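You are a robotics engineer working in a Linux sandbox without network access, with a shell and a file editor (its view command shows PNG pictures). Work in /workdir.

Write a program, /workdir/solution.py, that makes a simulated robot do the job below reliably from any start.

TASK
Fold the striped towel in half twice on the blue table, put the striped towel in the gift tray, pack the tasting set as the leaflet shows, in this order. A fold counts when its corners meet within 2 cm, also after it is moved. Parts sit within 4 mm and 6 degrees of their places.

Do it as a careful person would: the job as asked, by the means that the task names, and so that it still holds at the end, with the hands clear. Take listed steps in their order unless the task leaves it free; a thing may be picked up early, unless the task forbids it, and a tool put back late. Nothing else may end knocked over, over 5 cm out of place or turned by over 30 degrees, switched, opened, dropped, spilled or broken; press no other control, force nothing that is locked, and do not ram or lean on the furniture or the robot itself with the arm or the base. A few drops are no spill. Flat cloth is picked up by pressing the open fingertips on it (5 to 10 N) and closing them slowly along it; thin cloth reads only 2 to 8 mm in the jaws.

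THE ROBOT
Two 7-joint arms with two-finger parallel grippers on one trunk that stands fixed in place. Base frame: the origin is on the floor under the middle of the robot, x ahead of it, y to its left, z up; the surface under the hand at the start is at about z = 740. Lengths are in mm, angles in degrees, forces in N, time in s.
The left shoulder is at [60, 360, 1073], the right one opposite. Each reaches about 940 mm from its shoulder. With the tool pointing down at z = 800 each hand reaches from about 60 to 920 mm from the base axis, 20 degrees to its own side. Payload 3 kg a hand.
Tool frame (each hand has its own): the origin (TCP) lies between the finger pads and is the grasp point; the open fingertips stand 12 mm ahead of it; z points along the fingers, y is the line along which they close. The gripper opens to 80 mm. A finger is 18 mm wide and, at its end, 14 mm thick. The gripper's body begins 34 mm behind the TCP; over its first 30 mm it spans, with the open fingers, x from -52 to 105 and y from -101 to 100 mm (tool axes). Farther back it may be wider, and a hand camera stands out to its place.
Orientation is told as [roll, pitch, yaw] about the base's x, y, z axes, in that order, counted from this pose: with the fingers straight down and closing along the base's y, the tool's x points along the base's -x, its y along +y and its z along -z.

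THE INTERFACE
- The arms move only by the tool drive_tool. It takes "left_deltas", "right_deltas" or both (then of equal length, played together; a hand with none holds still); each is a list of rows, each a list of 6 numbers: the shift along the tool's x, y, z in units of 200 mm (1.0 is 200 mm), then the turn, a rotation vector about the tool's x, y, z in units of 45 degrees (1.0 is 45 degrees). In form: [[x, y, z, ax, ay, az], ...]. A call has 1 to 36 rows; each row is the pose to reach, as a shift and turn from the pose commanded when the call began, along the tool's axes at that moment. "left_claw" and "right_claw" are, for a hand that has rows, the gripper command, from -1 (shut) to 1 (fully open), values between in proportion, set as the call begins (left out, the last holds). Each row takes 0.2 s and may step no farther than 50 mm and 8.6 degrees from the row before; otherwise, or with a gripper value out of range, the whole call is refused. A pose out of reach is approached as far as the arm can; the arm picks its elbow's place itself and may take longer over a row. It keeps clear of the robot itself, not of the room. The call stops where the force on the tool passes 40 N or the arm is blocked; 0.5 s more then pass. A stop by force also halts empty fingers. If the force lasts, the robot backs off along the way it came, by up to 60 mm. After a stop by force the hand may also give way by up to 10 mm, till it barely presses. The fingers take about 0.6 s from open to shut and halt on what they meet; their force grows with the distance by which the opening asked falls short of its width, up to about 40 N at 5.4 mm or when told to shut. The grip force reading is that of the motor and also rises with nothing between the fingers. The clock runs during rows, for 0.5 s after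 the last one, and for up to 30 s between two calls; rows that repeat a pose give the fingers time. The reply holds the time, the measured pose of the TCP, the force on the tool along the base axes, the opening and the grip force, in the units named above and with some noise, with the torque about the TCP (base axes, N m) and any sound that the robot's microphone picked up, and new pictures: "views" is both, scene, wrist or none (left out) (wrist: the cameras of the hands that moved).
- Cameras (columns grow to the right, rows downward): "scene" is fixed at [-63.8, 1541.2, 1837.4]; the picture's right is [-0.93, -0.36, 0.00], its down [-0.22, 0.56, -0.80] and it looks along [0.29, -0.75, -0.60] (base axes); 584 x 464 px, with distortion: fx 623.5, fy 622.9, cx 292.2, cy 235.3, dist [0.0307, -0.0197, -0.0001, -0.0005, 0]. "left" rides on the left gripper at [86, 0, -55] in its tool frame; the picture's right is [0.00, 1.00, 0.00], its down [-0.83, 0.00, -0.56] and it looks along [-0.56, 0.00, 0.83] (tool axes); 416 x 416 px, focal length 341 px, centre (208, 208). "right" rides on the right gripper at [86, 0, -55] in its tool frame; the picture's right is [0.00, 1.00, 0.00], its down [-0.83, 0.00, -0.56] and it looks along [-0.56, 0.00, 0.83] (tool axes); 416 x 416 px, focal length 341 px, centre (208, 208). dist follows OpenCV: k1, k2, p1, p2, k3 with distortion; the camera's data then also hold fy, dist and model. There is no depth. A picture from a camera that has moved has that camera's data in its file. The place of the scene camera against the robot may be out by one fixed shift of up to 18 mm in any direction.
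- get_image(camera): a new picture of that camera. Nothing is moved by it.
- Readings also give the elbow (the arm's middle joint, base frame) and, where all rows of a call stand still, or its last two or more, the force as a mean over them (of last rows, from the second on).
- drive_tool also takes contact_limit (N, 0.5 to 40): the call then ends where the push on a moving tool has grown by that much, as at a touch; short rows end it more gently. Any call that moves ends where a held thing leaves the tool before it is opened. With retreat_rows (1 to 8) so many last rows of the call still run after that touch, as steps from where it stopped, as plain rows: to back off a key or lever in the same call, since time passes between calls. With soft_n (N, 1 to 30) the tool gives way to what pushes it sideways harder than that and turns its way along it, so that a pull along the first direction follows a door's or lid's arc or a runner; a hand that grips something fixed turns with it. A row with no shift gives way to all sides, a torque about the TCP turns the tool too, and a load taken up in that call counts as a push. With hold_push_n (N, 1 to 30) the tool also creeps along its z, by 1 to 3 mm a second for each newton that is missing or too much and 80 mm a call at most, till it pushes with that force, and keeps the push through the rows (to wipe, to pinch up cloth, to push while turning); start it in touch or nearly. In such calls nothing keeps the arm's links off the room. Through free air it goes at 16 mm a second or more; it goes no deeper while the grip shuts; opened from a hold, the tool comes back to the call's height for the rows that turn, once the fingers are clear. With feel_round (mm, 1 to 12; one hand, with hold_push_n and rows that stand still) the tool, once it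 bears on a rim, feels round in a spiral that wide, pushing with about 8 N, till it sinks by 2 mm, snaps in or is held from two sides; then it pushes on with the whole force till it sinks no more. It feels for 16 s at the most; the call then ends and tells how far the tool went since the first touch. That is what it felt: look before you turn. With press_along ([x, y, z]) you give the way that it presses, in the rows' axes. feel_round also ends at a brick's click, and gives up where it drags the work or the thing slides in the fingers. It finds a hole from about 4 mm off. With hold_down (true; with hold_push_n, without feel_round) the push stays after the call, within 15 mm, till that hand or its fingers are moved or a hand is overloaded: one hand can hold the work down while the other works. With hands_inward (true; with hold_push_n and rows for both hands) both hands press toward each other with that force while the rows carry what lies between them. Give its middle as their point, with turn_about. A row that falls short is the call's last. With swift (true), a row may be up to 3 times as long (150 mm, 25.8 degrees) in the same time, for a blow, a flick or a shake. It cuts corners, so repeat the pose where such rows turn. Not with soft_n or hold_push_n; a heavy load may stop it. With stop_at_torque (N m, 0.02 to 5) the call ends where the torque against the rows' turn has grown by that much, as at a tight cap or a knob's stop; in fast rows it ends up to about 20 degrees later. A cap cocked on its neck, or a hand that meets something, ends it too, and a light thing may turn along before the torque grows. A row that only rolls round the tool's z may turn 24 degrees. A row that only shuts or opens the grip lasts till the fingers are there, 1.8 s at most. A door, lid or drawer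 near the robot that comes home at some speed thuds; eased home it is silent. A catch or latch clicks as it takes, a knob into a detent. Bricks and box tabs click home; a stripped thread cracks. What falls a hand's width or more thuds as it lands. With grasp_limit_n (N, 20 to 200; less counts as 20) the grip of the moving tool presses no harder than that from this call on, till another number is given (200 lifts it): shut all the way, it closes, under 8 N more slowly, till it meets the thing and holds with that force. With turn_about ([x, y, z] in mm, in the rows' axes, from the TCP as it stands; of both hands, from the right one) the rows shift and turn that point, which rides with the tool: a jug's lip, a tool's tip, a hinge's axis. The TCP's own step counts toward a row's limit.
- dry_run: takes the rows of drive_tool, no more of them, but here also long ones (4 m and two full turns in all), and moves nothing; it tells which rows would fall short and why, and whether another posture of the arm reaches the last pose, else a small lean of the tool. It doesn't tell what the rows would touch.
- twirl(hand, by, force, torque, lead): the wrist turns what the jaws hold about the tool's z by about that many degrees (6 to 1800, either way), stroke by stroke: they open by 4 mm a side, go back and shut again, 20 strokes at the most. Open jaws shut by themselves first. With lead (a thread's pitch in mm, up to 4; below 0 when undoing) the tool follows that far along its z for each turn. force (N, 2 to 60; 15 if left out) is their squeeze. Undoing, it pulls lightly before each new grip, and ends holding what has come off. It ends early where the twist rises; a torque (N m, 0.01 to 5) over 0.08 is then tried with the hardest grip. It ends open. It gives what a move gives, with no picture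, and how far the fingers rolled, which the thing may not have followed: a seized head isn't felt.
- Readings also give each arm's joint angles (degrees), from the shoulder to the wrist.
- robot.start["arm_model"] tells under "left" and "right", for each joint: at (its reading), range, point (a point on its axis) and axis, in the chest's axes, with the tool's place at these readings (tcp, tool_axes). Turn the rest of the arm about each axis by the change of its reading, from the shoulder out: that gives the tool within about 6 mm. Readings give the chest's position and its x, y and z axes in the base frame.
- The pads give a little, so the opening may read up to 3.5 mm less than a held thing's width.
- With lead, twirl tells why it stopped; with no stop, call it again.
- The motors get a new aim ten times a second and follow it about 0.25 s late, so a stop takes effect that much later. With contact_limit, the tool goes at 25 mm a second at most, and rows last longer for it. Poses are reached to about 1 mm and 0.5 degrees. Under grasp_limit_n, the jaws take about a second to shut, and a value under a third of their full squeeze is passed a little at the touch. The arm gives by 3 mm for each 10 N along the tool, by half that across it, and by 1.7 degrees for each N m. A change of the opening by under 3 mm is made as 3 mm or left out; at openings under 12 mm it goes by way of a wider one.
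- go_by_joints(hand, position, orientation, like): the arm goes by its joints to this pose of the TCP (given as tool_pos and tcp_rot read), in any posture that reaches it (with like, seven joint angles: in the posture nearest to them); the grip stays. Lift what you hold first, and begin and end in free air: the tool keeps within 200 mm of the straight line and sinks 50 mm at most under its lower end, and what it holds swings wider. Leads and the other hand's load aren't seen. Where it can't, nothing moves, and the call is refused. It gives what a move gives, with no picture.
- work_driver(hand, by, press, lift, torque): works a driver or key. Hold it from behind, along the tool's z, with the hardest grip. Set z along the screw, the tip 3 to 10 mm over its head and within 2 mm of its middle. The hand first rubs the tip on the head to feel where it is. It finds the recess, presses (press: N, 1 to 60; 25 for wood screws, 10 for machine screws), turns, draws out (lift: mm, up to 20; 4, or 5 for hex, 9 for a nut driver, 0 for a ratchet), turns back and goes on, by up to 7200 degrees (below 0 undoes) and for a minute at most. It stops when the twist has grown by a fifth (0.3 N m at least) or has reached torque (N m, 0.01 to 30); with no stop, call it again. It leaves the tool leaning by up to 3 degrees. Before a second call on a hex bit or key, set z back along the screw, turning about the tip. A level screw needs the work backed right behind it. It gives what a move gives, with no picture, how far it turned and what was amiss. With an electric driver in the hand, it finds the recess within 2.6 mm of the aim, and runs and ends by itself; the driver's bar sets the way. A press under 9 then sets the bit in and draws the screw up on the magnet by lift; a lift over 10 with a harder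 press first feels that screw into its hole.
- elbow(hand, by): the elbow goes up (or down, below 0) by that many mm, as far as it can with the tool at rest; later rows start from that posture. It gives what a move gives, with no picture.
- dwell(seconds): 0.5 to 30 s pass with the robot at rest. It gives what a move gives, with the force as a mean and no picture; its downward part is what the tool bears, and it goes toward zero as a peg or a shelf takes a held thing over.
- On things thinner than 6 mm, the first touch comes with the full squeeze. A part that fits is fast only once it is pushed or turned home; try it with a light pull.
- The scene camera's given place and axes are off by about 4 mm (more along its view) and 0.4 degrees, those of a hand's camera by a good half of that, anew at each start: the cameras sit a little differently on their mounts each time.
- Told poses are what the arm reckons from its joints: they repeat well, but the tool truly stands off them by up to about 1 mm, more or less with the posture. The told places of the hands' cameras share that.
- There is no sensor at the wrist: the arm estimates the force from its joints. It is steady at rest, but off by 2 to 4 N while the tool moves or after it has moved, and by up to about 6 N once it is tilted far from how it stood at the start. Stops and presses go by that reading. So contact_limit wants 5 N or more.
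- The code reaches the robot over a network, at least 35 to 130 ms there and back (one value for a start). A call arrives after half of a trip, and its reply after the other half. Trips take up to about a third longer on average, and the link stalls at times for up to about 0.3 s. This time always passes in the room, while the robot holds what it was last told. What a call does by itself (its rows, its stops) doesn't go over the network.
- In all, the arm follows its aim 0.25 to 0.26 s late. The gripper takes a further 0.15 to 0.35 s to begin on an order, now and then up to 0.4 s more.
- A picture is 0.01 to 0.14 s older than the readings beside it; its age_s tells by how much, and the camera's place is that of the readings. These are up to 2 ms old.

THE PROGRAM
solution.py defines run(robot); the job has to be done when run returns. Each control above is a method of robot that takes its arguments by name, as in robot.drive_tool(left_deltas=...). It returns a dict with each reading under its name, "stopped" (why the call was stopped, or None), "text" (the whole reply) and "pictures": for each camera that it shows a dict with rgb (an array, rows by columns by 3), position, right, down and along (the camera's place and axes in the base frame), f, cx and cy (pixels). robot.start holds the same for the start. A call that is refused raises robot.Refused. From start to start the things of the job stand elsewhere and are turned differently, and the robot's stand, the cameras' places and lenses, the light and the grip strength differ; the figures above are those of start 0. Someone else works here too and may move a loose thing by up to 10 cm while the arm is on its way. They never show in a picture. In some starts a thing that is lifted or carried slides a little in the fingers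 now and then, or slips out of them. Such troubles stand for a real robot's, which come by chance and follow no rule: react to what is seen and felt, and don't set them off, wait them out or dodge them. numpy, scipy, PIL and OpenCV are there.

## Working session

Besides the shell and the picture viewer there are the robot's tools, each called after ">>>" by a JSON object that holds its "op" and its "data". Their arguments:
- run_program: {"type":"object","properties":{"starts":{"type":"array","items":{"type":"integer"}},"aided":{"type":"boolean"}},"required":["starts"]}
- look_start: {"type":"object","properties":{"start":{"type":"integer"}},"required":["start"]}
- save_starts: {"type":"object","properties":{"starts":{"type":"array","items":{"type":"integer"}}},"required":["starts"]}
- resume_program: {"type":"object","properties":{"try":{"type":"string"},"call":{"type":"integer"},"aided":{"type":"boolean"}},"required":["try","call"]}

Start 0 reads:
time: 0.0
left_tool_pos: [571.2, 301.8, 1047.7]
left_tcp_rot: [0.0, 0.0, 0.1]
left_wrist_force: [0.0, 0.0, 0.0]
left_moment: [0.0, 0.0, 0.0]
left_finger_gap: 80.0
left_finger_force: 0.0
left_joint angles: [3.9, -4.1, 2.6, 127.0, 0.2, 57.1, 6.4]
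left_elbow: [119.1, 352.0, 1393.9]
right_tool_pos: [629.1, -217.3, 1080.5]
right_tcp_rot: [-0.1, 0.1, -0.1]
right_wrist_force: [0.0, 0.0, 0.0]
right_moment: [0.0, 0.0, 0.0]
right_finger_gap: 80.0
right_finger_force: 0.0
right_joint angles: [9.5, 6.3, 4.8, 109.1, -0.7, 64.7, 14.6]
right_elbow: [173.8, -334.1, 1378.0]
chest position: [0.1, 0.0, 1073.0]
chest axes: [[1.0, 0.0004, 0.0], [-0.0004, 1.0, 0.0], [0.0, 0.0, 1.0]]
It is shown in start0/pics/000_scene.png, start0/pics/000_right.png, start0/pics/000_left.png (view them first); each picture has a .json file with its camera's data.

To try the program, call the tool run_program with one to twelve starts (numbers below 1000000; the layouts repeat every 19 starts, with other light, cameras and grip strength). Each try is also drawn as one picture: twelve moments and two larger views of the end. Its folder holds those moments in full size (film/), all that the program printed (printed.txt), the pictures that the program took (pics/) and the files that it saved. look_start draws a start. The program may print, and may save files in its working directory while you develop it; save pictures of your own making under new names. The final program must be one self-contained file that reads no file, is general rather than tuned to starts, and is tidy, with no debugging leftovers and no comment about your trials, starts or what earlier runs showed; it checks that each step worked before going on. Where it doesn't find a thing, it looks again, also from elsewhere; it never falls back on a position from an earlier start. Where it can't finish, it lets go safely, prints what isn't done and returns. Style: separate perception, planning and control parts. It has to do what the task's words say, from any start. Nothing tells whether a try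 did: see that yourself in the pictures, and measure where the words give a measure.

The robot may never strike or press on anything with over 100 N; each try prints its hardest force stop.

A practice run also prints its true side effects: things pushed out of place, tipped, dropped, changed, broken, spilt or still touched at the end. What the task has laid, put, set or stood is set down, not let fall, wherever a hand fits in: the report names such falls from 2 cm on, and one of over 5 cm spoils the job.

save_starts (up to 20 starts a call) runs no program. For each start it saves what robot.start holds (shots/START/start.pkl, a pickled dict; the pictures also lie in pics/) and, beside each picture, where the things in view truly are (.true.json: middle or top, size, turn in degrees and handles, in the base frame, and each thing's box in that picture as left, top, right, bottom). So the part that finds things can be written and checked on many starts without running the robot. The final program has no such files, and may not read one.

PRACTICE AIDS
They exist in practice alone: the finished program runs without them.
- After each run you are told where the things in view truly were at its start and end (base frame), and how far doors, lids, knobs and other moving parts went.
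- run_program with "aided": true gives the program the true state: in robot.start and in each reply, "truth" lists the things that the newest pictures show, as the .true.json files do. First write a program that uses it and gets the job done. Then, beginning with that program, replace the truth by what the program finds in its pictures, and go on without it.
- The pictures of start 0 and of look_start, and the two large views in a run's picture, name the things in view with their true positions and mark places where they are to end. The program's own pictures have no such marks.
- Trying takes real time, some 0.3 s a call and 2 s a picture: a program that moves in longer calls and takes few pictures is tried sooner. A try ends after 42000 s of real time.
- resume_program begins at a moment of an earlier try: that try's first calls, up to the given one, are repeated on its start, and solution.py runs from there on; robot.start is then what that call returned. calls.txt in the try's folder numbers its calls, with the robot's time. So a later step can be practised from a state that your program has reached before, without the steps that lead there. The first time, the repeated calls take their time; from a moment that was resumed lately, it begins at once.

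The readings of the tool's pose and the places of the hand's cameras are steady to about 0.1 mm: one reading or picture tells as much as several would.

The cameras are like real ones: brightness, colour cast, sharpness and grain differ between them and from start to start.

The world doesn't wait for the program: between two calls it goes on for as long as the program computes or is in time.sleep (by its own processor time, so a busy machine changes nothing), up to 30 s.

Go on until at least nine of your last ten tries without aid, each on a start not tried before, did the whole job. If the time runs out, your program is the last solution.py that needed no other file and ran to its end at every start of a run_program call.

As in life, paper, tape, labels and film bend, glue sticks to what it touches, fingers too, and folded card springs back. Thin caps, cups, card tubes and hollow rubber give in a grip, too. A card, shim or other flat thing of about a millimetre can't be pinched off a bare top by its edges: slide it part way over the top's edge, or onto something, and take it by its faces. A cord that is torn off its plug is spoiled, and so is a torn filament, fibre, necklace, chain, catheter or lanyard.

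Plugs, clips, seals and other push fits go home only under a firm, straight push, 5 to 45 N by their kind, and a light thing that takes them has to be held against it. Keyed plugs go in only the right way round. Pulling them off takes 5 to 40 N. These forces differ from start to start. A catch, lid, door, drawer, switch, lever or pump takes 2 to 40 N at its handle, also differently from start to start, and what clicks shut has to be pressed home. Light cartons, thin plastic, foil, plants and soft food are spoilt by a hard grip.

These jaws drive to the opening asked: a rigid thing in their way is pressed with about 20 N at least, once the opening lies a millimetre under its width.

```bash
cd /workdir && ls -laR . | head -50 && cat start0/pics/*.json; nproc; free -g; python3 -c "import cv2, scipy, numpy; print(cv2.__version__, scipy.__version__, numpy.__version__)"; pip list 2>/dev/null
```

```text
.:
total 16
drwxr-xr-x  4 agent agent 4096 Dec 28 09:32 .
drwxr-xr-x 22 root  root  4096 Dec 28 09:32 ..
drwxr-xr-x  2 agent agent 4096 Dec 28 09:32 pics
drwxr-xr-x  3 agent agent 4096 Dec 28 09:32 start0

./pics:
total 8
drwxr-xr-x 2 agent agent 4096 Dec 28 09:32 .
drwxr-xr-x 4 agent agent 4096 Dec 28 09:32 ..

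./start0:
total 12
drwxr-xr-x 3 agent agent 4096 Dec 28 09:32 .
drwxr-xr-x 4 agent agent 4096 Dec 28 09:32 ..
drwxr-xr-x 2 agent agent 4096 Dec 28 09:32 pics

./start0/pics:
total 860
drwxr-xr-x 2 agent agent   4096 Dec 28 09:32 .
drwxr-xr-x 3 agent agent   4096 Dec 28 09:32 ..
-rw-r--r-- 1 agent agent    193 Jan  1  1970 000_left.json
-rw-r--r-- 1 agent agent 228384 Jan  1  1970 000_left.png
-rw-r--r-- 1 agent agent    195 Jan  1  1970 000_right.json
-rw-r--r-- 1 agent agent 194738 Jan  1  1970 000_right.png
-rw-r--r-- 1 agent agent    277 Jan  1  1970 000_scene.json
-rw-r--r-- 1 agent agent 433532 Jan  1  1970 000_scene.png
{"position": [486.4, 301.3, 1102.2], "right": [-0.0032, 1.0, 0.0006], "down": [0.8274, 0.0022, 0.5615], "along": [0.5615, 0.0022, -0.8275], "f": 341.2, "cx": 208.0, "cy": 208.0, "age_s": 0.053}{"position": [543.4, -217.5, 1135.1], "right": [-0.0001, 1.0, -0.0014], "down": [0.8281, 0.001, 0.5607], "along": [0.5606, -0.0011, -0.8281], "f": 341.2, "cx": 208.0, "cy": 208.0, "age_s": 0.036}{"position": [-63.8, 1541.2, 1837.4], "right": [-0.9311, -0.3648, 0.0], "down": [-0.2187, 0.5581, -0.8005], "along": [0.292, -0.7453, -0.5994], "f": 623.5, "cx": 292.2, "cy": 235.3, "fy": 622.9, "dist": [0.0307, -0.0197, -0.0001, -0.0005, 0], "model": "radial", "age_s": 0.026}2
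               total        used        free      shared  buff/cache   available
Mem:               3           0           3           0           0           3
Swap:              0           0           0
4.12.0 1.16.1 2.3.5
```

View /workdir/start0/pics/000_scene.png

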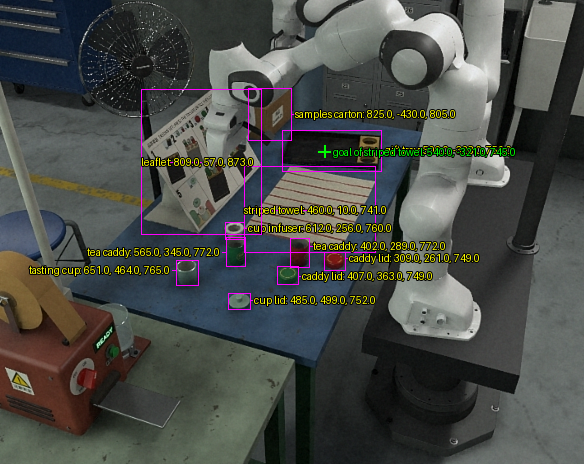

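View /workdir/start0/pics/000_left.png

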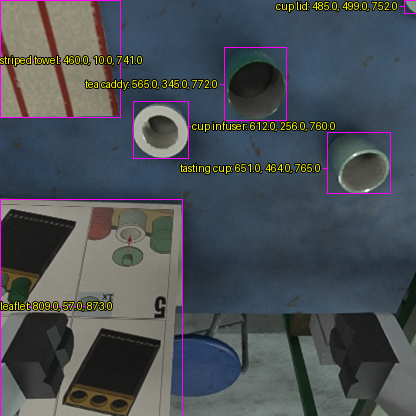

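View /workdir/start0/pics/000_right.png

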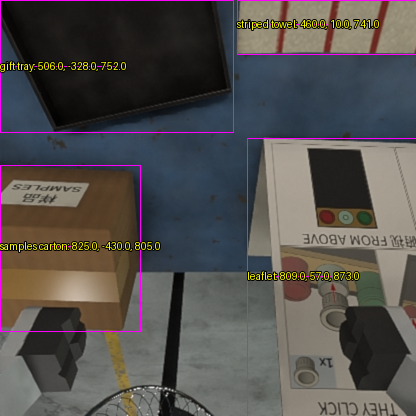

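>>> {"op": "save_starts", "data": {"starts": [0,1,2,3,4,5,6,7,8,9,10,11,12,13,14,15,16,17,18]}}

```text
shots/0: start.pkl, pics/000_scene.true.json, pics/000_right.true.json, pics/000_left.true.json
shots/1: start.pkl, pics/000_scene.true.json, pics/000_right.true.json, pics/000_left.true.json
shots/2: start.pkl, pics/000_scene.true.json, pics/000_right.true.json, pics/000_left.true.json
shots/3: start.pkl, pics/000_scene.true.json, pics/000_right.true.json, pics/000_left.true.json
shots/4: start.pkl, pics/000_scene.true.json, pics/000_right.true.json, pics/000_left.true.json
shots/5: start.pkl, pics/000_scene.true.json, pics/000_right.true.json, pics/000_left.true.json
shots/6: start.pkl, pics/000_scene.true.json, pics/000_right.true.json, pics/000_left.true.json
shots/7: start.pkl, pics/000_scene.true.json, pics/000_right.true.json, pics/000_left.true.json
shots/8: start.pkl, pics/000_scene.true.json, pics/000_right.true.json, pics/000_left.true.json
shots/9: start.pkl, pics/000_scene.true.json, pics/000_right.true.json, pics/000_left.true.json
shots/10: start.pkl, pics/000_scene.true.json, pics/000_right.true.json, pics/000_left.true.json
shots/11: start.pkl, pics/000_scene.true.json, pics/000_right.true.json, pics/000_left.true.json
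shots/12: start.pkl, pics/000_scene.true.json, pics/000_right.true.json, pics/000_left.true.json
shots/13: start.pkl, pics/000_scene.true.json, pics/000_right.true.json, pics/000_left.true.json
shots/14: start.pkl, pics/000_scene.true.json, pics/000_right.true.json, pics/000_left.true.json
shots/15: start.pkl, pics/000_scene.true.json, pics/000_right.true.json, pics/000_left.true.json
shots/16: start.pkl, pics/000_scene.true.json, pics/000_right.true.json, pics/000_left.true.json
shots/17: start.pkl, pics/000_scene.true.json, pics/000_right.true.json, pics/000_left.true.json
shots/18: start.pkl, pics/000_scene.true.json, pics/000_right.true.json, pics/000_left.true.json
```

```bash
cd /workdir && ls -R shots/0; cat shots/0/pics/000_scene.true.json; echo; python3 -c "
import pickle
d=pickle.load(open('shots/0/start.pkl','rb'))
for k,v in d.items():
    if k=='pictures':
        for c,p in v.items(): print(c,{a:(b if a!='rgb' else b.shape) for a,b in p.items()})
    else: print(k,':',v)
"
```

```text
shots/0:
pics
start.pkl

shots/0/pics:
000_left.json
000_left.png
000_left.true.json
000_right.json
000_right.png
000_right.true.json
000_scene.json
000_scene.png
000_scene.true.json
{"time_s": 0.0, "things": [{"name": "striped towel", "centre": [460.0, 10.0, 741.0], "corners": [[311.0, 206.0, 741.0], [313.0, -188.0, 742.0], [610.0, -187.0, 741.0], [608.0, 208.0, 741.0]], "top_z": 749.0, "own_corners": [[311.0, 206.0, 741.0], [313.0, -188.0, 742.0], [610.0, -187.0, 741.0], [608.0, 208.0, 741.0]], "lies_open": 0.98, "box": [244, 166, 375, 252]}, {"name": "blue table", "top": [590.0, 10.0, 740.0], "size": [1180.0, 680.0], "yaw": -90.0}, {"name": "gift tray", "top": [540.0, -321.0, 745.0], "size": [198.0, 252.0], "yaw": 102.0}, {"name": "gift tray", "centre": [506.0, -328.0, 752.0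], "size": [208.0, 330.0, 24.0], "yaw": 102.0, "tilt": 0, "foot_top_z": [740.0, 764.0], "box": [282, 130, 381, 171]}, {"name": "tea caddy", "centre": [565.0, 345.0, 772.0], "size": [50.0, 50.0, 64.0], "yaw": -120.0, "tilt": 0, "foot_top_z": [740.0, 804.0], "box": [226, 237, 245, 266]}, {"name": "tea caddy", "centre": [402.0, 289.0, 772.0], "size": [50.0, 50.0, 64.0], "yaw": -98.0, "tilt": 0, "foot_top_z": [740.0, 804.0], "box": [290, 238, 309, 267]}, {"name": "tasting cup", "centre": [651.0, 464.0, 765.0], "size": [51.0, 51.0, 50.0], "yaw": -124.0, "tilt": 0, "foot_top_z": [740.0, 790.0], "box": [176, 260, 198, 285]}, {"name": "cup infuser", "centre": [612.0, 256.0, 760.0], "size": [54.0, 54.0, 40.0], "yaw": 102.0, "tilt": 0, "foot_top_z": [740.0, 780.0], "box": [225, 222, 244, 239]}, {"name": "cup lid", "centre": [485.0, 499.0, 752.0], "size": [54.0, 54.0, 25.0], "yaw": 132.0, "tilt": 0, "foot_top_z": [740.0, 765.0], "box": [228, 293, 250, 309]}, {"name": "caddy lid", "centre": [407.0, 363.0, 749.0], "size": [54.0, 54.0, 18.0], "yaw": -93.0, "tilt": 0, "foot_top_z": [740.0, 758.0], "box": [277, 266, 298, 284]}, {"name": "caddy lid", "centre": [309.0, 261.0, 749.0], "size": [54.0, 54.0, 18.0], "yaw": -114.0, "tilt": 0, "foot_top_z": [740.0, 758.0], "box": [324, 252, 345, 270]}, {"name": "samples carton", "centre": [825.0, -430.0, 805.0], "size": [220.0, 160.0, 130.0], "yaw": -93.0, "tilt": 0, "foot_top_z": [740.0, 870.0], "box": [248, 88, 291, 140]}, {"name": "leaflet", "centre": [809.0, 57.0, 873.0], "size": [420.0, 193.0, 265.0], "yaw": -92.0, "tilt": 0, "foot_top_z": [740.0, 1005.0], "box": [141, 89, 261, 234]}]}
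stopped : None
text : time: 0.0
left_tool_pos: [571.2, 301.8, 1047.7]
left_tcp_rot: [0.0, 0.0, 0.1]
left_wrist_force: [0.0, 0.0, 0.0]
left_moment: [0.0, 0.0, 0.0]
left_finger_gap: 80.0
left_finger_force: 0.0
left_joint angles: [3.9, -4.1, 2.6, 127.0, 0.2, 57.1, 6.4]
left_elbow: [119.1, 352.0, 1393.9]
right_tool_pos: [629.1, -217.3, 1080.5]
right_tcp_rot: [-0.1, 0.1, -0.1]
right_wrist_force: [0.0, 0.0, 0.0]
right_moment: [0.0, 0.0, 0.0]
right_finger_gap: 80.0
right_finger_force: 0.0
right_joint angles: [9.5, 6.3, 4.8, 109.1, -0.7, 64.7, 14.6]
right_elbow: [173.8, -334.1, 1378.0]
chest position: [0.1, 0.0, 1073.0]
chest axes: [[1.0, 0.0004, 0.0], [-0.0004, 1.0, 0.0], [0.0, 0.0, 1.0]]
time : 0.0
left_tool_pos : [571.2, 301.8, 1047.7]
left_tcp_rot : [0.0, 0.0, 0.1]
left_wrist_force : [0.0, 0.0, 0.0]
left_moment : [0.0, 0.0, 0.0]
left_finger_gap : 80.0
left_finger_force : 0.0
left_joint angles : [3.9, -4.1, 2.6, 127.0, 0.2, 57.1, 6.4]
left_elbow : [119.1, 352.0, 1393.9]
right_tool_pos : [629.1, -217.3, 1080.5]
right_tcp_rot : [-0.1, 0.1, -0.1]
right_wrist_force : [0.0, 0.0, 0.0]
right_moment : [0.0, 0.0, 0.0]
right_finger_gap : 80.0
right_finger_force : 0.0
right_joint angles : [9.5, 6.3, 4.8, 109.1, -0.7, 64.7, 14.6]
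right_elbow : [173.8, -334.1, 1378.0]
chest position : [0.1, 0.0, 1073.0]
chest axes : [[1.0, 0.0004, 0.0], [-0.0004, 1.0, 0.0], [0.0, 0.0, 1.0]]
scene {'position': array([ -63.8, 1541.2, 1837.4]), 'right': array([-0.9311, -0.3648,  0.    ]), 'down': array([-0.2187,  0.5581, -0.8005]), 'along': array([ 0.292 , -0.7453, -0.5994]), 'f': 623.5, 'cx': 292.2, 'cy': 235.3, 'fy': 622.9, 'dist': array([ 0.0307, -0.0197, -0.0001, -0.0005,  0.    ]), 'model': 'radial', 'age_s': 0.026, 'rgb': (464, 584, 3)}
right {'position': array([ 543.4, -217.5, 1135.1]), 'right': array([-1.0e-04,  1.0e+00, -1.4e-03]), 'down': array([0.8281, 0.001 , 0.5607]), 'along': array([ 0.5606, -0.0011, -0.8281]), 'f': 341.2, 'cx': 208.0, 'cy': 208.0, 'age_s': 0.036, 'rgb': (416, 416, 3)}
left {'position': array([ 486.4,  301.3, 1102.2]), 'right': array([-3.2e-03,  1.0e+00,  6.0e-04]), 'down': array([0.8274, 0.0022, 0.5615]), 'along': array([ 0.5615,  0.0022, -0.8275]), 'f': 341.2, 'cx': 208.0, 'cy': 208.0, 'age_s': 0.053, 'rgb': (416, 416, 3)}
arm_model : {'left': {'at': [3.9, -4.13, 2.56, 127.04, 0.25, 57.11, 6.4], 'range': [[-164.0, 164.0], [-99.0, 99.0], [-164.0, 164.0], [6.0, 174.0], [-164.0, 164.0], [-33.0, 179.0], [-209.0, 119.0]], 'point': [[60.0, 360.0, 0.0], [60.0, 360.0, 0.0], [37.3, 361.5, 315.2], [119.1, 352.3, 321.1], [484.0, 311.5, 181.7], [484.0, 311.5, 181.7], [571.4, 301.7, 74.7]], 'axis': [[0.0, 0.0, -1.0], [0.0681, 0.9977, 0.0], [0.0719, -0.0049, -0.9974], [0.1124, 0.9937, 0.0032], [-0.8344, 0.0926, 0.5434], [0.11, 0.9939, -0.0004], [0.0004, 0.0004, 1.0]], 'slides': [False, False, False, False, False, False, False], 'tcp': [571.4, 301.7, -25.3], 'tool_axes': [[-1.0, -0.0015, 0.0004], [-0.0015, 1.0, -0.0004], [-0.0004, -0.0004, -1.0]]}, 'right': {'at': [9.5, 6.34, 4.78, 109.08, -0.7, 64.73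, 14.64], 'range': [[-164.0, 164.0], [-99.0, 99.0], [-164.0, 164.0], [6.0, 174.0], [-164.0, 164.0], [-33.0, 179.0], [-209.0, 119.0]], 'point': [[60.0, -360.0, 0.0], [60.0, -360.0, 0.0], [94.4, -354.2, 314.1], [173.9, -334.0, 305.0], [544.2, -239.1, 214.8], [544.2, -239.1, 214.8], [629.2, -217.2, 107.6]], 'axis': [[0.0, 0.0, 1.0], [-0.165, 0.9863, 0.0], [0.1089, 0.0182, 0.9939], [-0.2461, 0.9692, 0.0092], [0.8746, 0.2262, -0.4288], [-0.2512, 0.9679, -0.0019], [-0.0017, -0.0023, -1.0]], 'slides': [False, False, False, False, False, False, False], 'tcp': [629.0, -217.5, 7.6], 'tool_axes': [[-1.0, 0.0016, 0.0016], [0.0016, 1.0, -0.0023], [-0.0017, -0.0023, -1.0]]}}
```

```bash
cd /workdir && mkdir -p tmp && python3 -c "
import cv2,numpy as np
for k in range(0,19,6):
    ims=[cv2.imread(f'shots/{i}/pics/000_scene.png') for i in range(k,min(k+6,19))]
    while len(ims)<6: ims.append(np.zeros_like(ims[0]))
    print([i.shape for i in ims])
    cv2.imwrite(f'tmp/scenes{k}.png',np.vstack([np.hstack(ims[:3]),np.hstack(ims[3:])]))
"
```

```text
[(464, 584, 3), (464, 584, 3), (464, 584, 3), (464, 584, 3), (464, 584, 3), (464, 584, 3)]
[(464, 584, 3), (464, 584, 3), (464, 584, 3), (464, 584, 3), (464, 584, 3), (464, 584, 3)]
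[(464, 584, 3), (464, 584, 3), (464, 584, 3), (464, 584, 3), (464, 584, 3), (464, 584, 3)]
[(464, 584, 3), (464, 584, 3), (464, 584, 3), (464, 584, 3), (464, 584, 3), (464, 584, 3)]
```

View /workdir/tmp/scenes0.png

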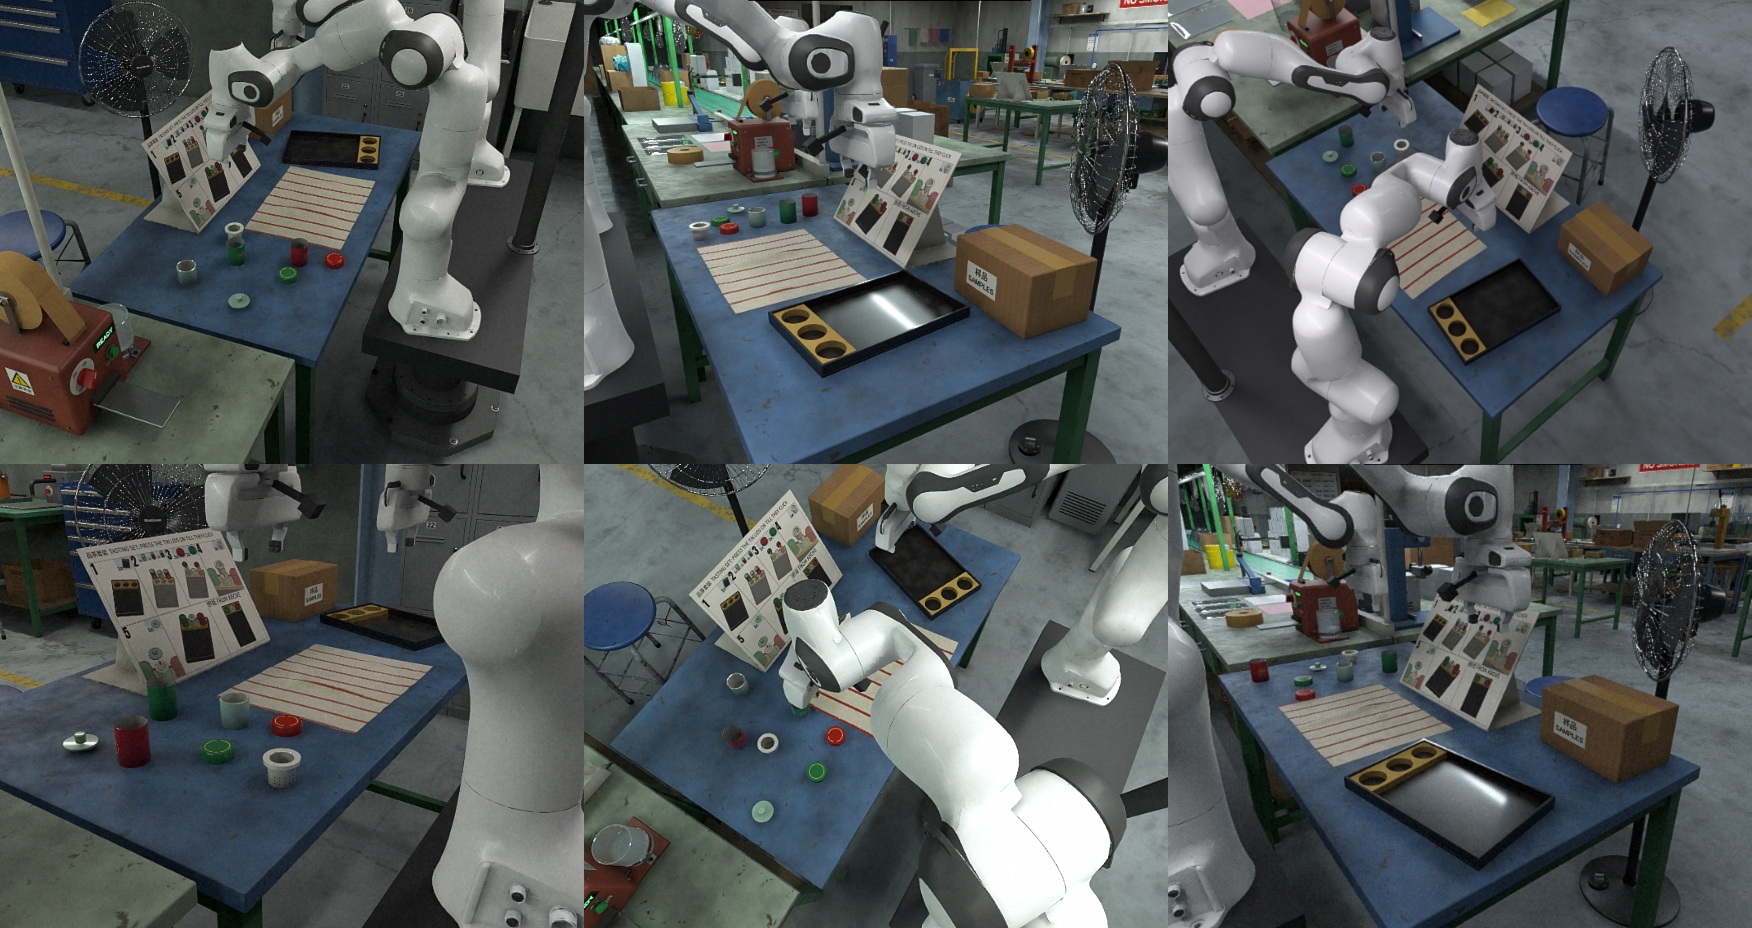

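```bash
cd /workdir && python3 -c "
import json,pickle
for i in range(19):
    t=json.load(open(f'shots/{i}/pics/000_scene.true.json'))['things']
    d=pickle.load(open(f'shots/{i}/start.pkl','rb'))
    print('---',i, 'L',d['left_tool_pos'],d['left_tcp_rot'],'R',d['right_tool_pos'],d['right_tcp_rot'],'cam',d['pictures']['scene']['position'])
    s=''
    for o in t:
        n=o['name']
        if n=='striped towel': print(n,o['corners'])
        elif 'top' in o: print(n,'top',o['top'],o['size'],o['yaw'])
        elif n in('gift tray','leaflet','samples carton'): print(n,o['centre'],o['size'],o['yaw'])
        else: s+=f\"{n}{[int(x) for x in o['centre']]}{int(o['size'][2])} \"
    print(s)
" | sed 's/\.0//g' | head -90
```

```text
--- 0 L [571.2, 301.8, 1047.7] [0, 0, 0.1] R [629.1, -217.3, 1080.5] [-0.1, 0.1, -0.1] cam [ -63.8 1541.2 1837.4]
striped towel [[311, 206, 741], [313, -188, 742], [610, -187, 741], [608, 208, 741]]
blue table top [590, 10, 740] [1180, 680] -90
gift tray top [540, -321, 745] [198, 252] 102
gift tray [506, -328, 752] [208, 330, 24] 102
samples carton [825, -430, 805] [220, 160, 130] -93
leaflet [809, 57, 873] [420, 193, 265] -92
tea caddy[565, 345, 772]64 tea caddy[402, 289, 772]64 tasting cup[651, 464, 765]50 cup infuser[612, 256, 760]40 cup lid[485, 499, 752]25 caddy lid[407, 363, 749]18 caddy lid[309, 261, 749]18 
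--- 1 L [636, 110, 1021.4] [0, 0, 0.1] R [563.8, -391.7, 1001.7] [0, 0, 0] cam [  145.2 -1212.8  1242.7]
striped towel [[311, 56, 741], [313, -338, 742], [610, -337, 741], [608, 58, 741]]
blue table top [590, -140, 740] [1180, 680] -90
gift tray top [569, -482, 745] [198, 252] 96
gift tray [535, -485, 752] [208, 330, 24] 96
leaflet [814, -119, 873] [420, 193, 265] -91
samples carton [825, -580, 805] [220, 160, 130] -93
tea caddy[594, 139, 772]64 tea caddy[678, 169, 772]64 tasting cup[502, 146, 765]50 cup infuser[336, 120, 760]40 cup lid[479, 307, 752]25 caddy lid[410, 215, 749]18 caddy lid[417, 137, 749]18 
--- 2 L [643.4, 265.2, 1056.1] [0, 0, 0] R [558, -167.8, 1055.3] [-0.1, -0.1, 0.1] cam [-103.7 -954.3 2332.5]
striped towel [[394, 273, 741], [397, -121, 742], [693, -119, 741], [690, 275, 741]]
blue table top [690, 60, 740] [1180, 680] -90
gift tray top [589, -308, 745] [198, 252] 82
gift tray [555, -304, 752] [208, 330, 24] 82
leaflet [921, 46, 873] [420, 193, 265] -89
tea caddy[617, 555, 772]64 tea caddy[761, 228, 772]64 tasting cup[635, 384, 765]50 cup infuser[739, 389, 760]40 cup lid[530, 530, 752]25 caddy lid[540, 430, 749]18 caddy lid[517, 330, 749]18 
--- 3 L [515.1, 156.4, 1040.1] [0, -0.1, 0] R [467.5, -305.4, 996.7] [0, -0.1, 0.1] cam [ -11.   908.1 1189.4]
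striped towel [[361, 106, 741], [363, -288, 742], [660, -287, 741], [658, 108, 741]]
blue table top [640, -90, 740] [1180, 680] -90
gift tray top [531, -505, 745] [198, 252] -107
gift tray [563, -515, 752] [208, 330, 24] -107
leaflet [861, -34, 873] [420, 193, 265] -89
tea caddy[681, 223, 772]64 tea caddy[605, 367, 772]64 tasting cup[552, 183, 765]50 cup infuser[382, 297, 760]40 cup lid[706, 382, 752]25 caddy lid[506, 289, 749]18 caddy lid[466, 153, 749]18 
--- 4 L [537.8, 140.2, 1033.3] [0, 0, 0] R [593.5, -284.6, 1046.5] [0, 0, 0] cam [ 229.4  422.5 1842.9]
striped towel [[346, 121, 741], [368, -273, 742], [664, -257, 741], [643, 135, 744]]
blue table top [690, -90, 740] [1180, 680] -90
gift tray top [621, -470, 745] [198, 252] 68
gift tray [590, -457, 752] [208, 330, 24] 68
leaflet [905, -95, 873] [420, 193, 265] -90
tea caddy[648, 157, 772]64 tea caddy[741, 320, 772]64 tasting cup[838, 192, 765]50 cup infuser[656, 290, 760]40 cup lid[568, 437, 752]25 caddy lid[508, 283, 749]18 caddy lid[522, 174, 749]18 
--- 5 L [608.3, 239.5, 982.1] [0, 0, 0] R [629.8, -272.2, 1021.3] [0.1, 0, 0] cam [  75.4 -980.5 1223.2]
striped towel [[324, 233, 741], [329, -161, 742], [625, -158, 741], [620, 237, 741]]
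blue table top [590, 10, 740] [1180, 680] -90
gift tray top [464, -413, 745] [198, 252] 13
gift tray [456, -379, 752] [208, 330, 24] 13
samples carton [825, -430, 805] [220, 160, 130] -93
leaflet [773, -5, 873] [420, 193, 265] -89
tea caddy[704, 325, 772]64 tea caddy[341, 479, 772]64 tasting cup[553, 326, 765]50 cup infuser[634, 477, 760]40 cup lid[517, 471, 752]25 caddy lid[438, 369, 749]18 caddy lid[405, 253, 749]18 
--- 6 L [559.6, 104.1, 1082.6] [0, 0, -0.1] R [468.2, -336, 1037] [0, 0, 0] cam [ 135.2  760.4 1476.2]
striped towel [[396, -270, 742], [692, -281, 741], [706, 114, 741], [409, 124, 741]]
blue table top [690, -90, 740] [1180, 680] -90
gift tray top [614, -442, 745] [198, 252] 175
gift tray [611, -476, 752] [208, 330, 24] 175
tea caddy[688, 318, 772]64 tea caddy[731, 169, 772]64 tasting cup[617, 225, 765]50 cup infuser[558, 390, 760]40 cup lid[779, 264, 752]25 caddy lid[514, 283, 749]18 caddy lid[525, 194, 749]18 
--- 7 L [524.2, 215.5, 1076.7] [0.1, -0.1, 0] R [598.2, -240.1, 1022.7] [0, 0, 0] cam [-149.5 1007.  1677.6]
striped towel [[361, 156, 741], [363, -238, 742], [660, -237, 741], [658, 158, 741]]
blue table top [640, -40, 740] [1180, 680] -90
gift tray top [487, -449, 745] [198, 252] -3
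gift tray [489, -415, 752] [208, 330, 24] -3
leaflet [857, -83, 873] [420, 193, 265] -86
samples carton [875, -480, 805] [220, 160, 130] -93
tea caddy[756, 238, 772]64 tea caddy[406, 446, 772]64 tasting cup[369, 287, 765]50 cup infuser[614, 253, 760]40 cup lid[839, 297, 752]25 caddy lid[505, 349, 749]18 caddy lid[455, 197, 749]18 
--- 8 L [580.1, 316.7, 1005.6] [0, -0.1, 0.1] R [589, -182.2, 999.6] [0, 0, 0.1] cam [ 173.1  984.  1322. ]
striped towel [[324, -175, 742], [620, -184, 741], [632, 211, 741], [335, 219, 741]]
blue table top [640, 10, 740] [1180, 680] -90
gift tray top [589, -349, 745] [198, 252] 161
gift tray [578, -381, 752] [208, 330, 24] 161
leaflet [864, 36, 873] [420, 193, 265] -93
samples carton [875, -430, 805] [220, 160, 130] -93
tea caddy[467, 522, 772]64 tea caddy[739, 451, 772]64 tasting cup[534, 423, 765]50 cup infuser[724, 305, 760]40 cup lid[366, 265, 752]25 caddy lid[410, 359, 749]18 caddy lid[563, 264, 749]18 
--- 9 L [526.1, 245.8, 1081] [0, 0, 0.1] R [502, -157.4, 1042.9] [0, 0, 0] cam [  31.  1240.9 1664.5]
striped towel [[361, 206, 741], [363, -188, 742], [660, -187, 741], [658, 208, 741]]
blue table top [640, 10, 740] [1180, 680] -90
gift tray top [538, -367, 745] [198, 252] -87
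gift tray [572, -365, 752] [208, 330, 24] -87
leaflet [813, 10, 873] [420, 193, 265] -100
tea caddy[562, 301, 772]64 tea caddy[667, 430, 772]64 tasting cup[654, 307, 765]50 cup infuser[372, 396, 760]40 cup lid[535, 427, 752]25 caddy lid[450, 398, 749]18 caddy lid[423, 310, 749]18 
--- 10 L [549.6, 288.4, 1013.5] [0, 0, 0.2] R [540.4, -273.9, 1026.9] [0, 0, 0.1] cam [ -48.2 1265.6 2247.8]
striped towel [[430, -159, 742], [726, -183, 741], [757, 211, 741], [461, 234, 741]]
gift tray top [576, -384, 745] [198, 252] -63
gift tray [607, -369, 752] [208, 330, 24] -63
tea caddy[883, 359, 772]64 tea caddy[644, 496, 772]64 tasting cup[769, 434, 765]50 cup infuser[404, 291, 760]40 cup lid[418, 462, 752]25 caddy lid[620, 375, 749]18 caddy lid[523, 284, 749]18 
--- 11 L [573.6, 364.8, 997.5] [0, 0.1, 0.1] R [490.1, -173.3, 1064.3] [0, 0, 0.1] cam [ -78.1  932.2 1474.7]
striped towel [[293, -112, 742], [589, -126, 741], [608, 268, 741], [311, 282, 741]]
blue table top [590, 60, 740] [1180, 680] -90
gift tray top [465, -369, 745] [198, 252] 44
gift tray [441, -345, 752] [208, 330, 24] 44
leaflet [797, 105, 873] [420, 193, 265] -84
tea caddy[546, 452, 772]64 tea caddy[662, 378, 772]64 tasting cup[488, 353, 765]50 cup infuser[306, 402, 760]40 cup lid[645, 553, 752]25 caddy lid[389, 412, 749]18 caddy lid[394, 333, 749]18 
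--- 12 L [612.5, 193.6, 1013.2] [0, 0, 0.1] R [599.2, -347.5, 983.4] [0, 0, 0.1] cam [ -86.9 -726.7 2141.1]
striped towel [[361, 156, 741], [363, -238, 742], [660, -237, 741], [658, 158, 741]]
gift tray top [459, -408, 745] [198, 252] -177
gift tray [460, -442, 752] [208, 330, 24] -177Traceback (most recent call last):
  File "<string>", line 13, in <module>
    else: s+=f"{n}{[int(x) for x in o['centre']]}{int(o['size'][2])} "
                                                      ~^^^^^^^^
KeyError: 'size'
```

```bash
cd /workdir && cat > tmp/lay.py <<'E'
import json,pickle
import numpy as np
for i in range(19):
    T={}
    for c in ('scene','left','right'):
        for o in json.load(open(f'shots/{i}/pics/000_{c}.true.json'))['things']:
            key=(o['name'],'top' in o, tuple(o.get('centre',o.get('top',[0]))))
            T[key]=o
    d=pickle.load(open(f'shots/{i}/start.pkl','rb'))
    if i<12: continue
    print('---',i, 'L',d['left_tool_pos'],'R',d['right_tool_pos'],'cam',d['pictures']['scene']['position'])
    s=''
    for o in T.values():
        n=o['name']
        if n=='striped towel': print(n,o['corners'])
        elif 'top' in o: print(n,'top',o['top'],o['size'],o['yaw'])
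        elif n in('gift tray','leaflet','samples carton'): print(n,o['centre'],o.get('size'),o.get('yaw'))
        elif 'size' in o: s+=f"{n}{[int(x) for x in o['centre']]} "
        else: print(o)
    print(s)
E
python3 tmp/lay.py | sed 's/\.0//g'
```

```text
--- 12 L [612.5, 193.6, 1013.2] R [599.2, -347.5, 983.4] cam [ -86.9 -726.7 2141.1]
striped towel [[361, 156, 741], [363, -238, 742], [660, -237, 741], [658, 158, 741]]
gift tray top [459, -408, 745] [198, 252] -177
gift tray [460, -442, 752] [208, 330, 24] -177
samples carton [875, -480, 805] [220, 160, 130] -93
leaflet [844, -25, 873] [420, 193, 265] -93
tea caddy[604, 422, 772] tea caddy[659, 204, 772] tasting cup[695, 324, 765] cup infuser[354, 463, 760] cup lid[553, 200, 752] caddy lid[444, 305, 749] caddy lid[393, 209, 749] 
--- 13 L [424.2, 569, 1046.3] R [545.7, -387.3, 1061.2] cam [   10.6 -1624.2  1864.6]
striped towel [[406, 70, 741], [435, -323, 742], [731, -303, 741], [703, 91, 741]]
blue table top [740, -140, 740] [1180, 680] -90
gift tray top [648, -535, 745] [198, 252] -111
gift tray [680, -547, 752] [208, 330, 24] -111
{'name': 'gummed tape dispenser feed button', 'centre': [739, 705, 885], 'handles': [[734, 705, 885]], 'moves': 'slides', 'axis': [1, 0, 0], 'now': -0, 'shut_open': [0, 4]}
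{'name': 'gummed tape dispenser power switch', 'centre': [738, 790, 900], 'handles': [[731, 790, 900]], 'moves': 'turns', 'axis': [1, 0, 0], 'pivot': [750, 790, 900], 'now': 70, 'shut_open': [0, 70]}
tea caddy[592, 201, 772] tea caddy[754, 178, 772] tasting cup[800, -34, 765] cup infuser[726, 319, 760] cup lid[572, 332, 752] caddy lid[479, 208, 749] caddy lid[513, 123, 749] 
--- 14 L [534.3, 176.6, 1043.4] R [512.3, -361.1, 1072.9] cam [ 220.3 1046.4 1081.4]
striped towel [[311, 156, 741], [313, -238, 742], [610, -237, 741], [608, 158, 741]]
blue table top [590, -40, 740] [1180, 680] -90
gift tray top [490, -385, 745] [198, 252] -178
gift tray [491, -419, 752] [208, 330, 24] -178
leaflet [740, -49, 873] [420, 193, 265] -96
samples carton [825, -480, 805] [220, 160, 130] -93
tea caddy[663, 363, 772] tea caddy[398, 208, 772] tasting cup[591, 279, 765] cup infuser[688, 262, 760] cup lid[495, 336, 752] caddy lid[405, 312, 749] caddy lid[493, 228, 749] 
--- 15 L [483.7, -39.6, 1021.9] R [491.3, -467.5, 1050.1] cam [  10.1  676.7 1493.7]
striped towel [[308, 45, 741], [308, -349, 742], [605, -350, 741], [605, 45, 741]]
blue table top [590, -140, 740] [1180, 680] -90
gift tray top [448, -540, 745] [198, 252] -79
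gift tray [481, -534, 752] [208, 330, 24] -79
leaflet [811, -120, 873] [420, 193, 265] -87
samples carton [825, -580, 805] [220, 160, 130] -93
tea caddy[497, 151, 772] tea caddy[291, 104, 772] tasting cup[584, 169, 765] cup infuser[653, -71, 760] cup lid[328, 199, 752] caddy lid[405, 247, 749] caddy lid[380, 121, 749] 
--- 16 L [586.6, 189.5, 1077.4] R [431.8, -296.7, 1011.7] cam [  53.4 -815.1 2087.3]
striped towel [[288, 169, 741], [292, -225, 742], [589, -223, 741], [585, 172, 741]]
gift tray top [476, -427, 745] [198, 252] -79
gift tray [509, -420, 752] [208, 330, 24] -79
leaflet [819, -40, 873] [420, 193, 265] -90
tea caddy[664, 404, 772] tea caddy[489, 216, 772] tasting cup[673, 236, 765] cup infuser[528, 385, 760] cup lid[404, 392, 752] caddy lid[462, 305, 749] caddy lid[342, 279, 749] 
--- 17 L [482.3, 50.9, 1023] R [473.6, -410.7, 1085.4] cam [ 223.3   83.9 2013.5]
striped towel [[369, 49, 741], [392, -345, 742], [688, -329, 741], [666, 65, 741]]
blue table top [690, -140, 740] [1180, 680] -90
gift tray top [569, -503, 745] [198, 252] -114
gift tray [600, -517, 752] [208, 330, 24] -114
tea caddy[598, 351, 772] tea caddy[470, 386, 772] tasting cup[759, 47, 765] cup infuser[427, 136, 760] cup lid[712, 153, 752] caddy lid[399, 273, 749] caddy lid[523, 136, 749] 
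--- 18 L [550.5, 275, 1044.6] R [646.4, -169.8, 1044.8] cam [ -98.6 1159.  2226.9]
striped towel [[461, 256, 741], [463, -138, 742], [760, -137, 741], [758, 258, 741]]
blue table top [740, 60, 740] [1180, 680] -90
gift tray top [692, -295, 745] [198, 252] 108
gift tray [660, -305, 752] [208, 330, 24] 108
leaflet [951, 76, 873] [420, 193, 265] -87
tea caddy[858, 423, 772] tea caddy[800, 193, 772] tasting cup[650, 299, 765] cup infuser[762, 489, 760] cup lid[611, 561, 752] caddy lid[664, 439, 749] caddy lid[560, 330, 749] 
```

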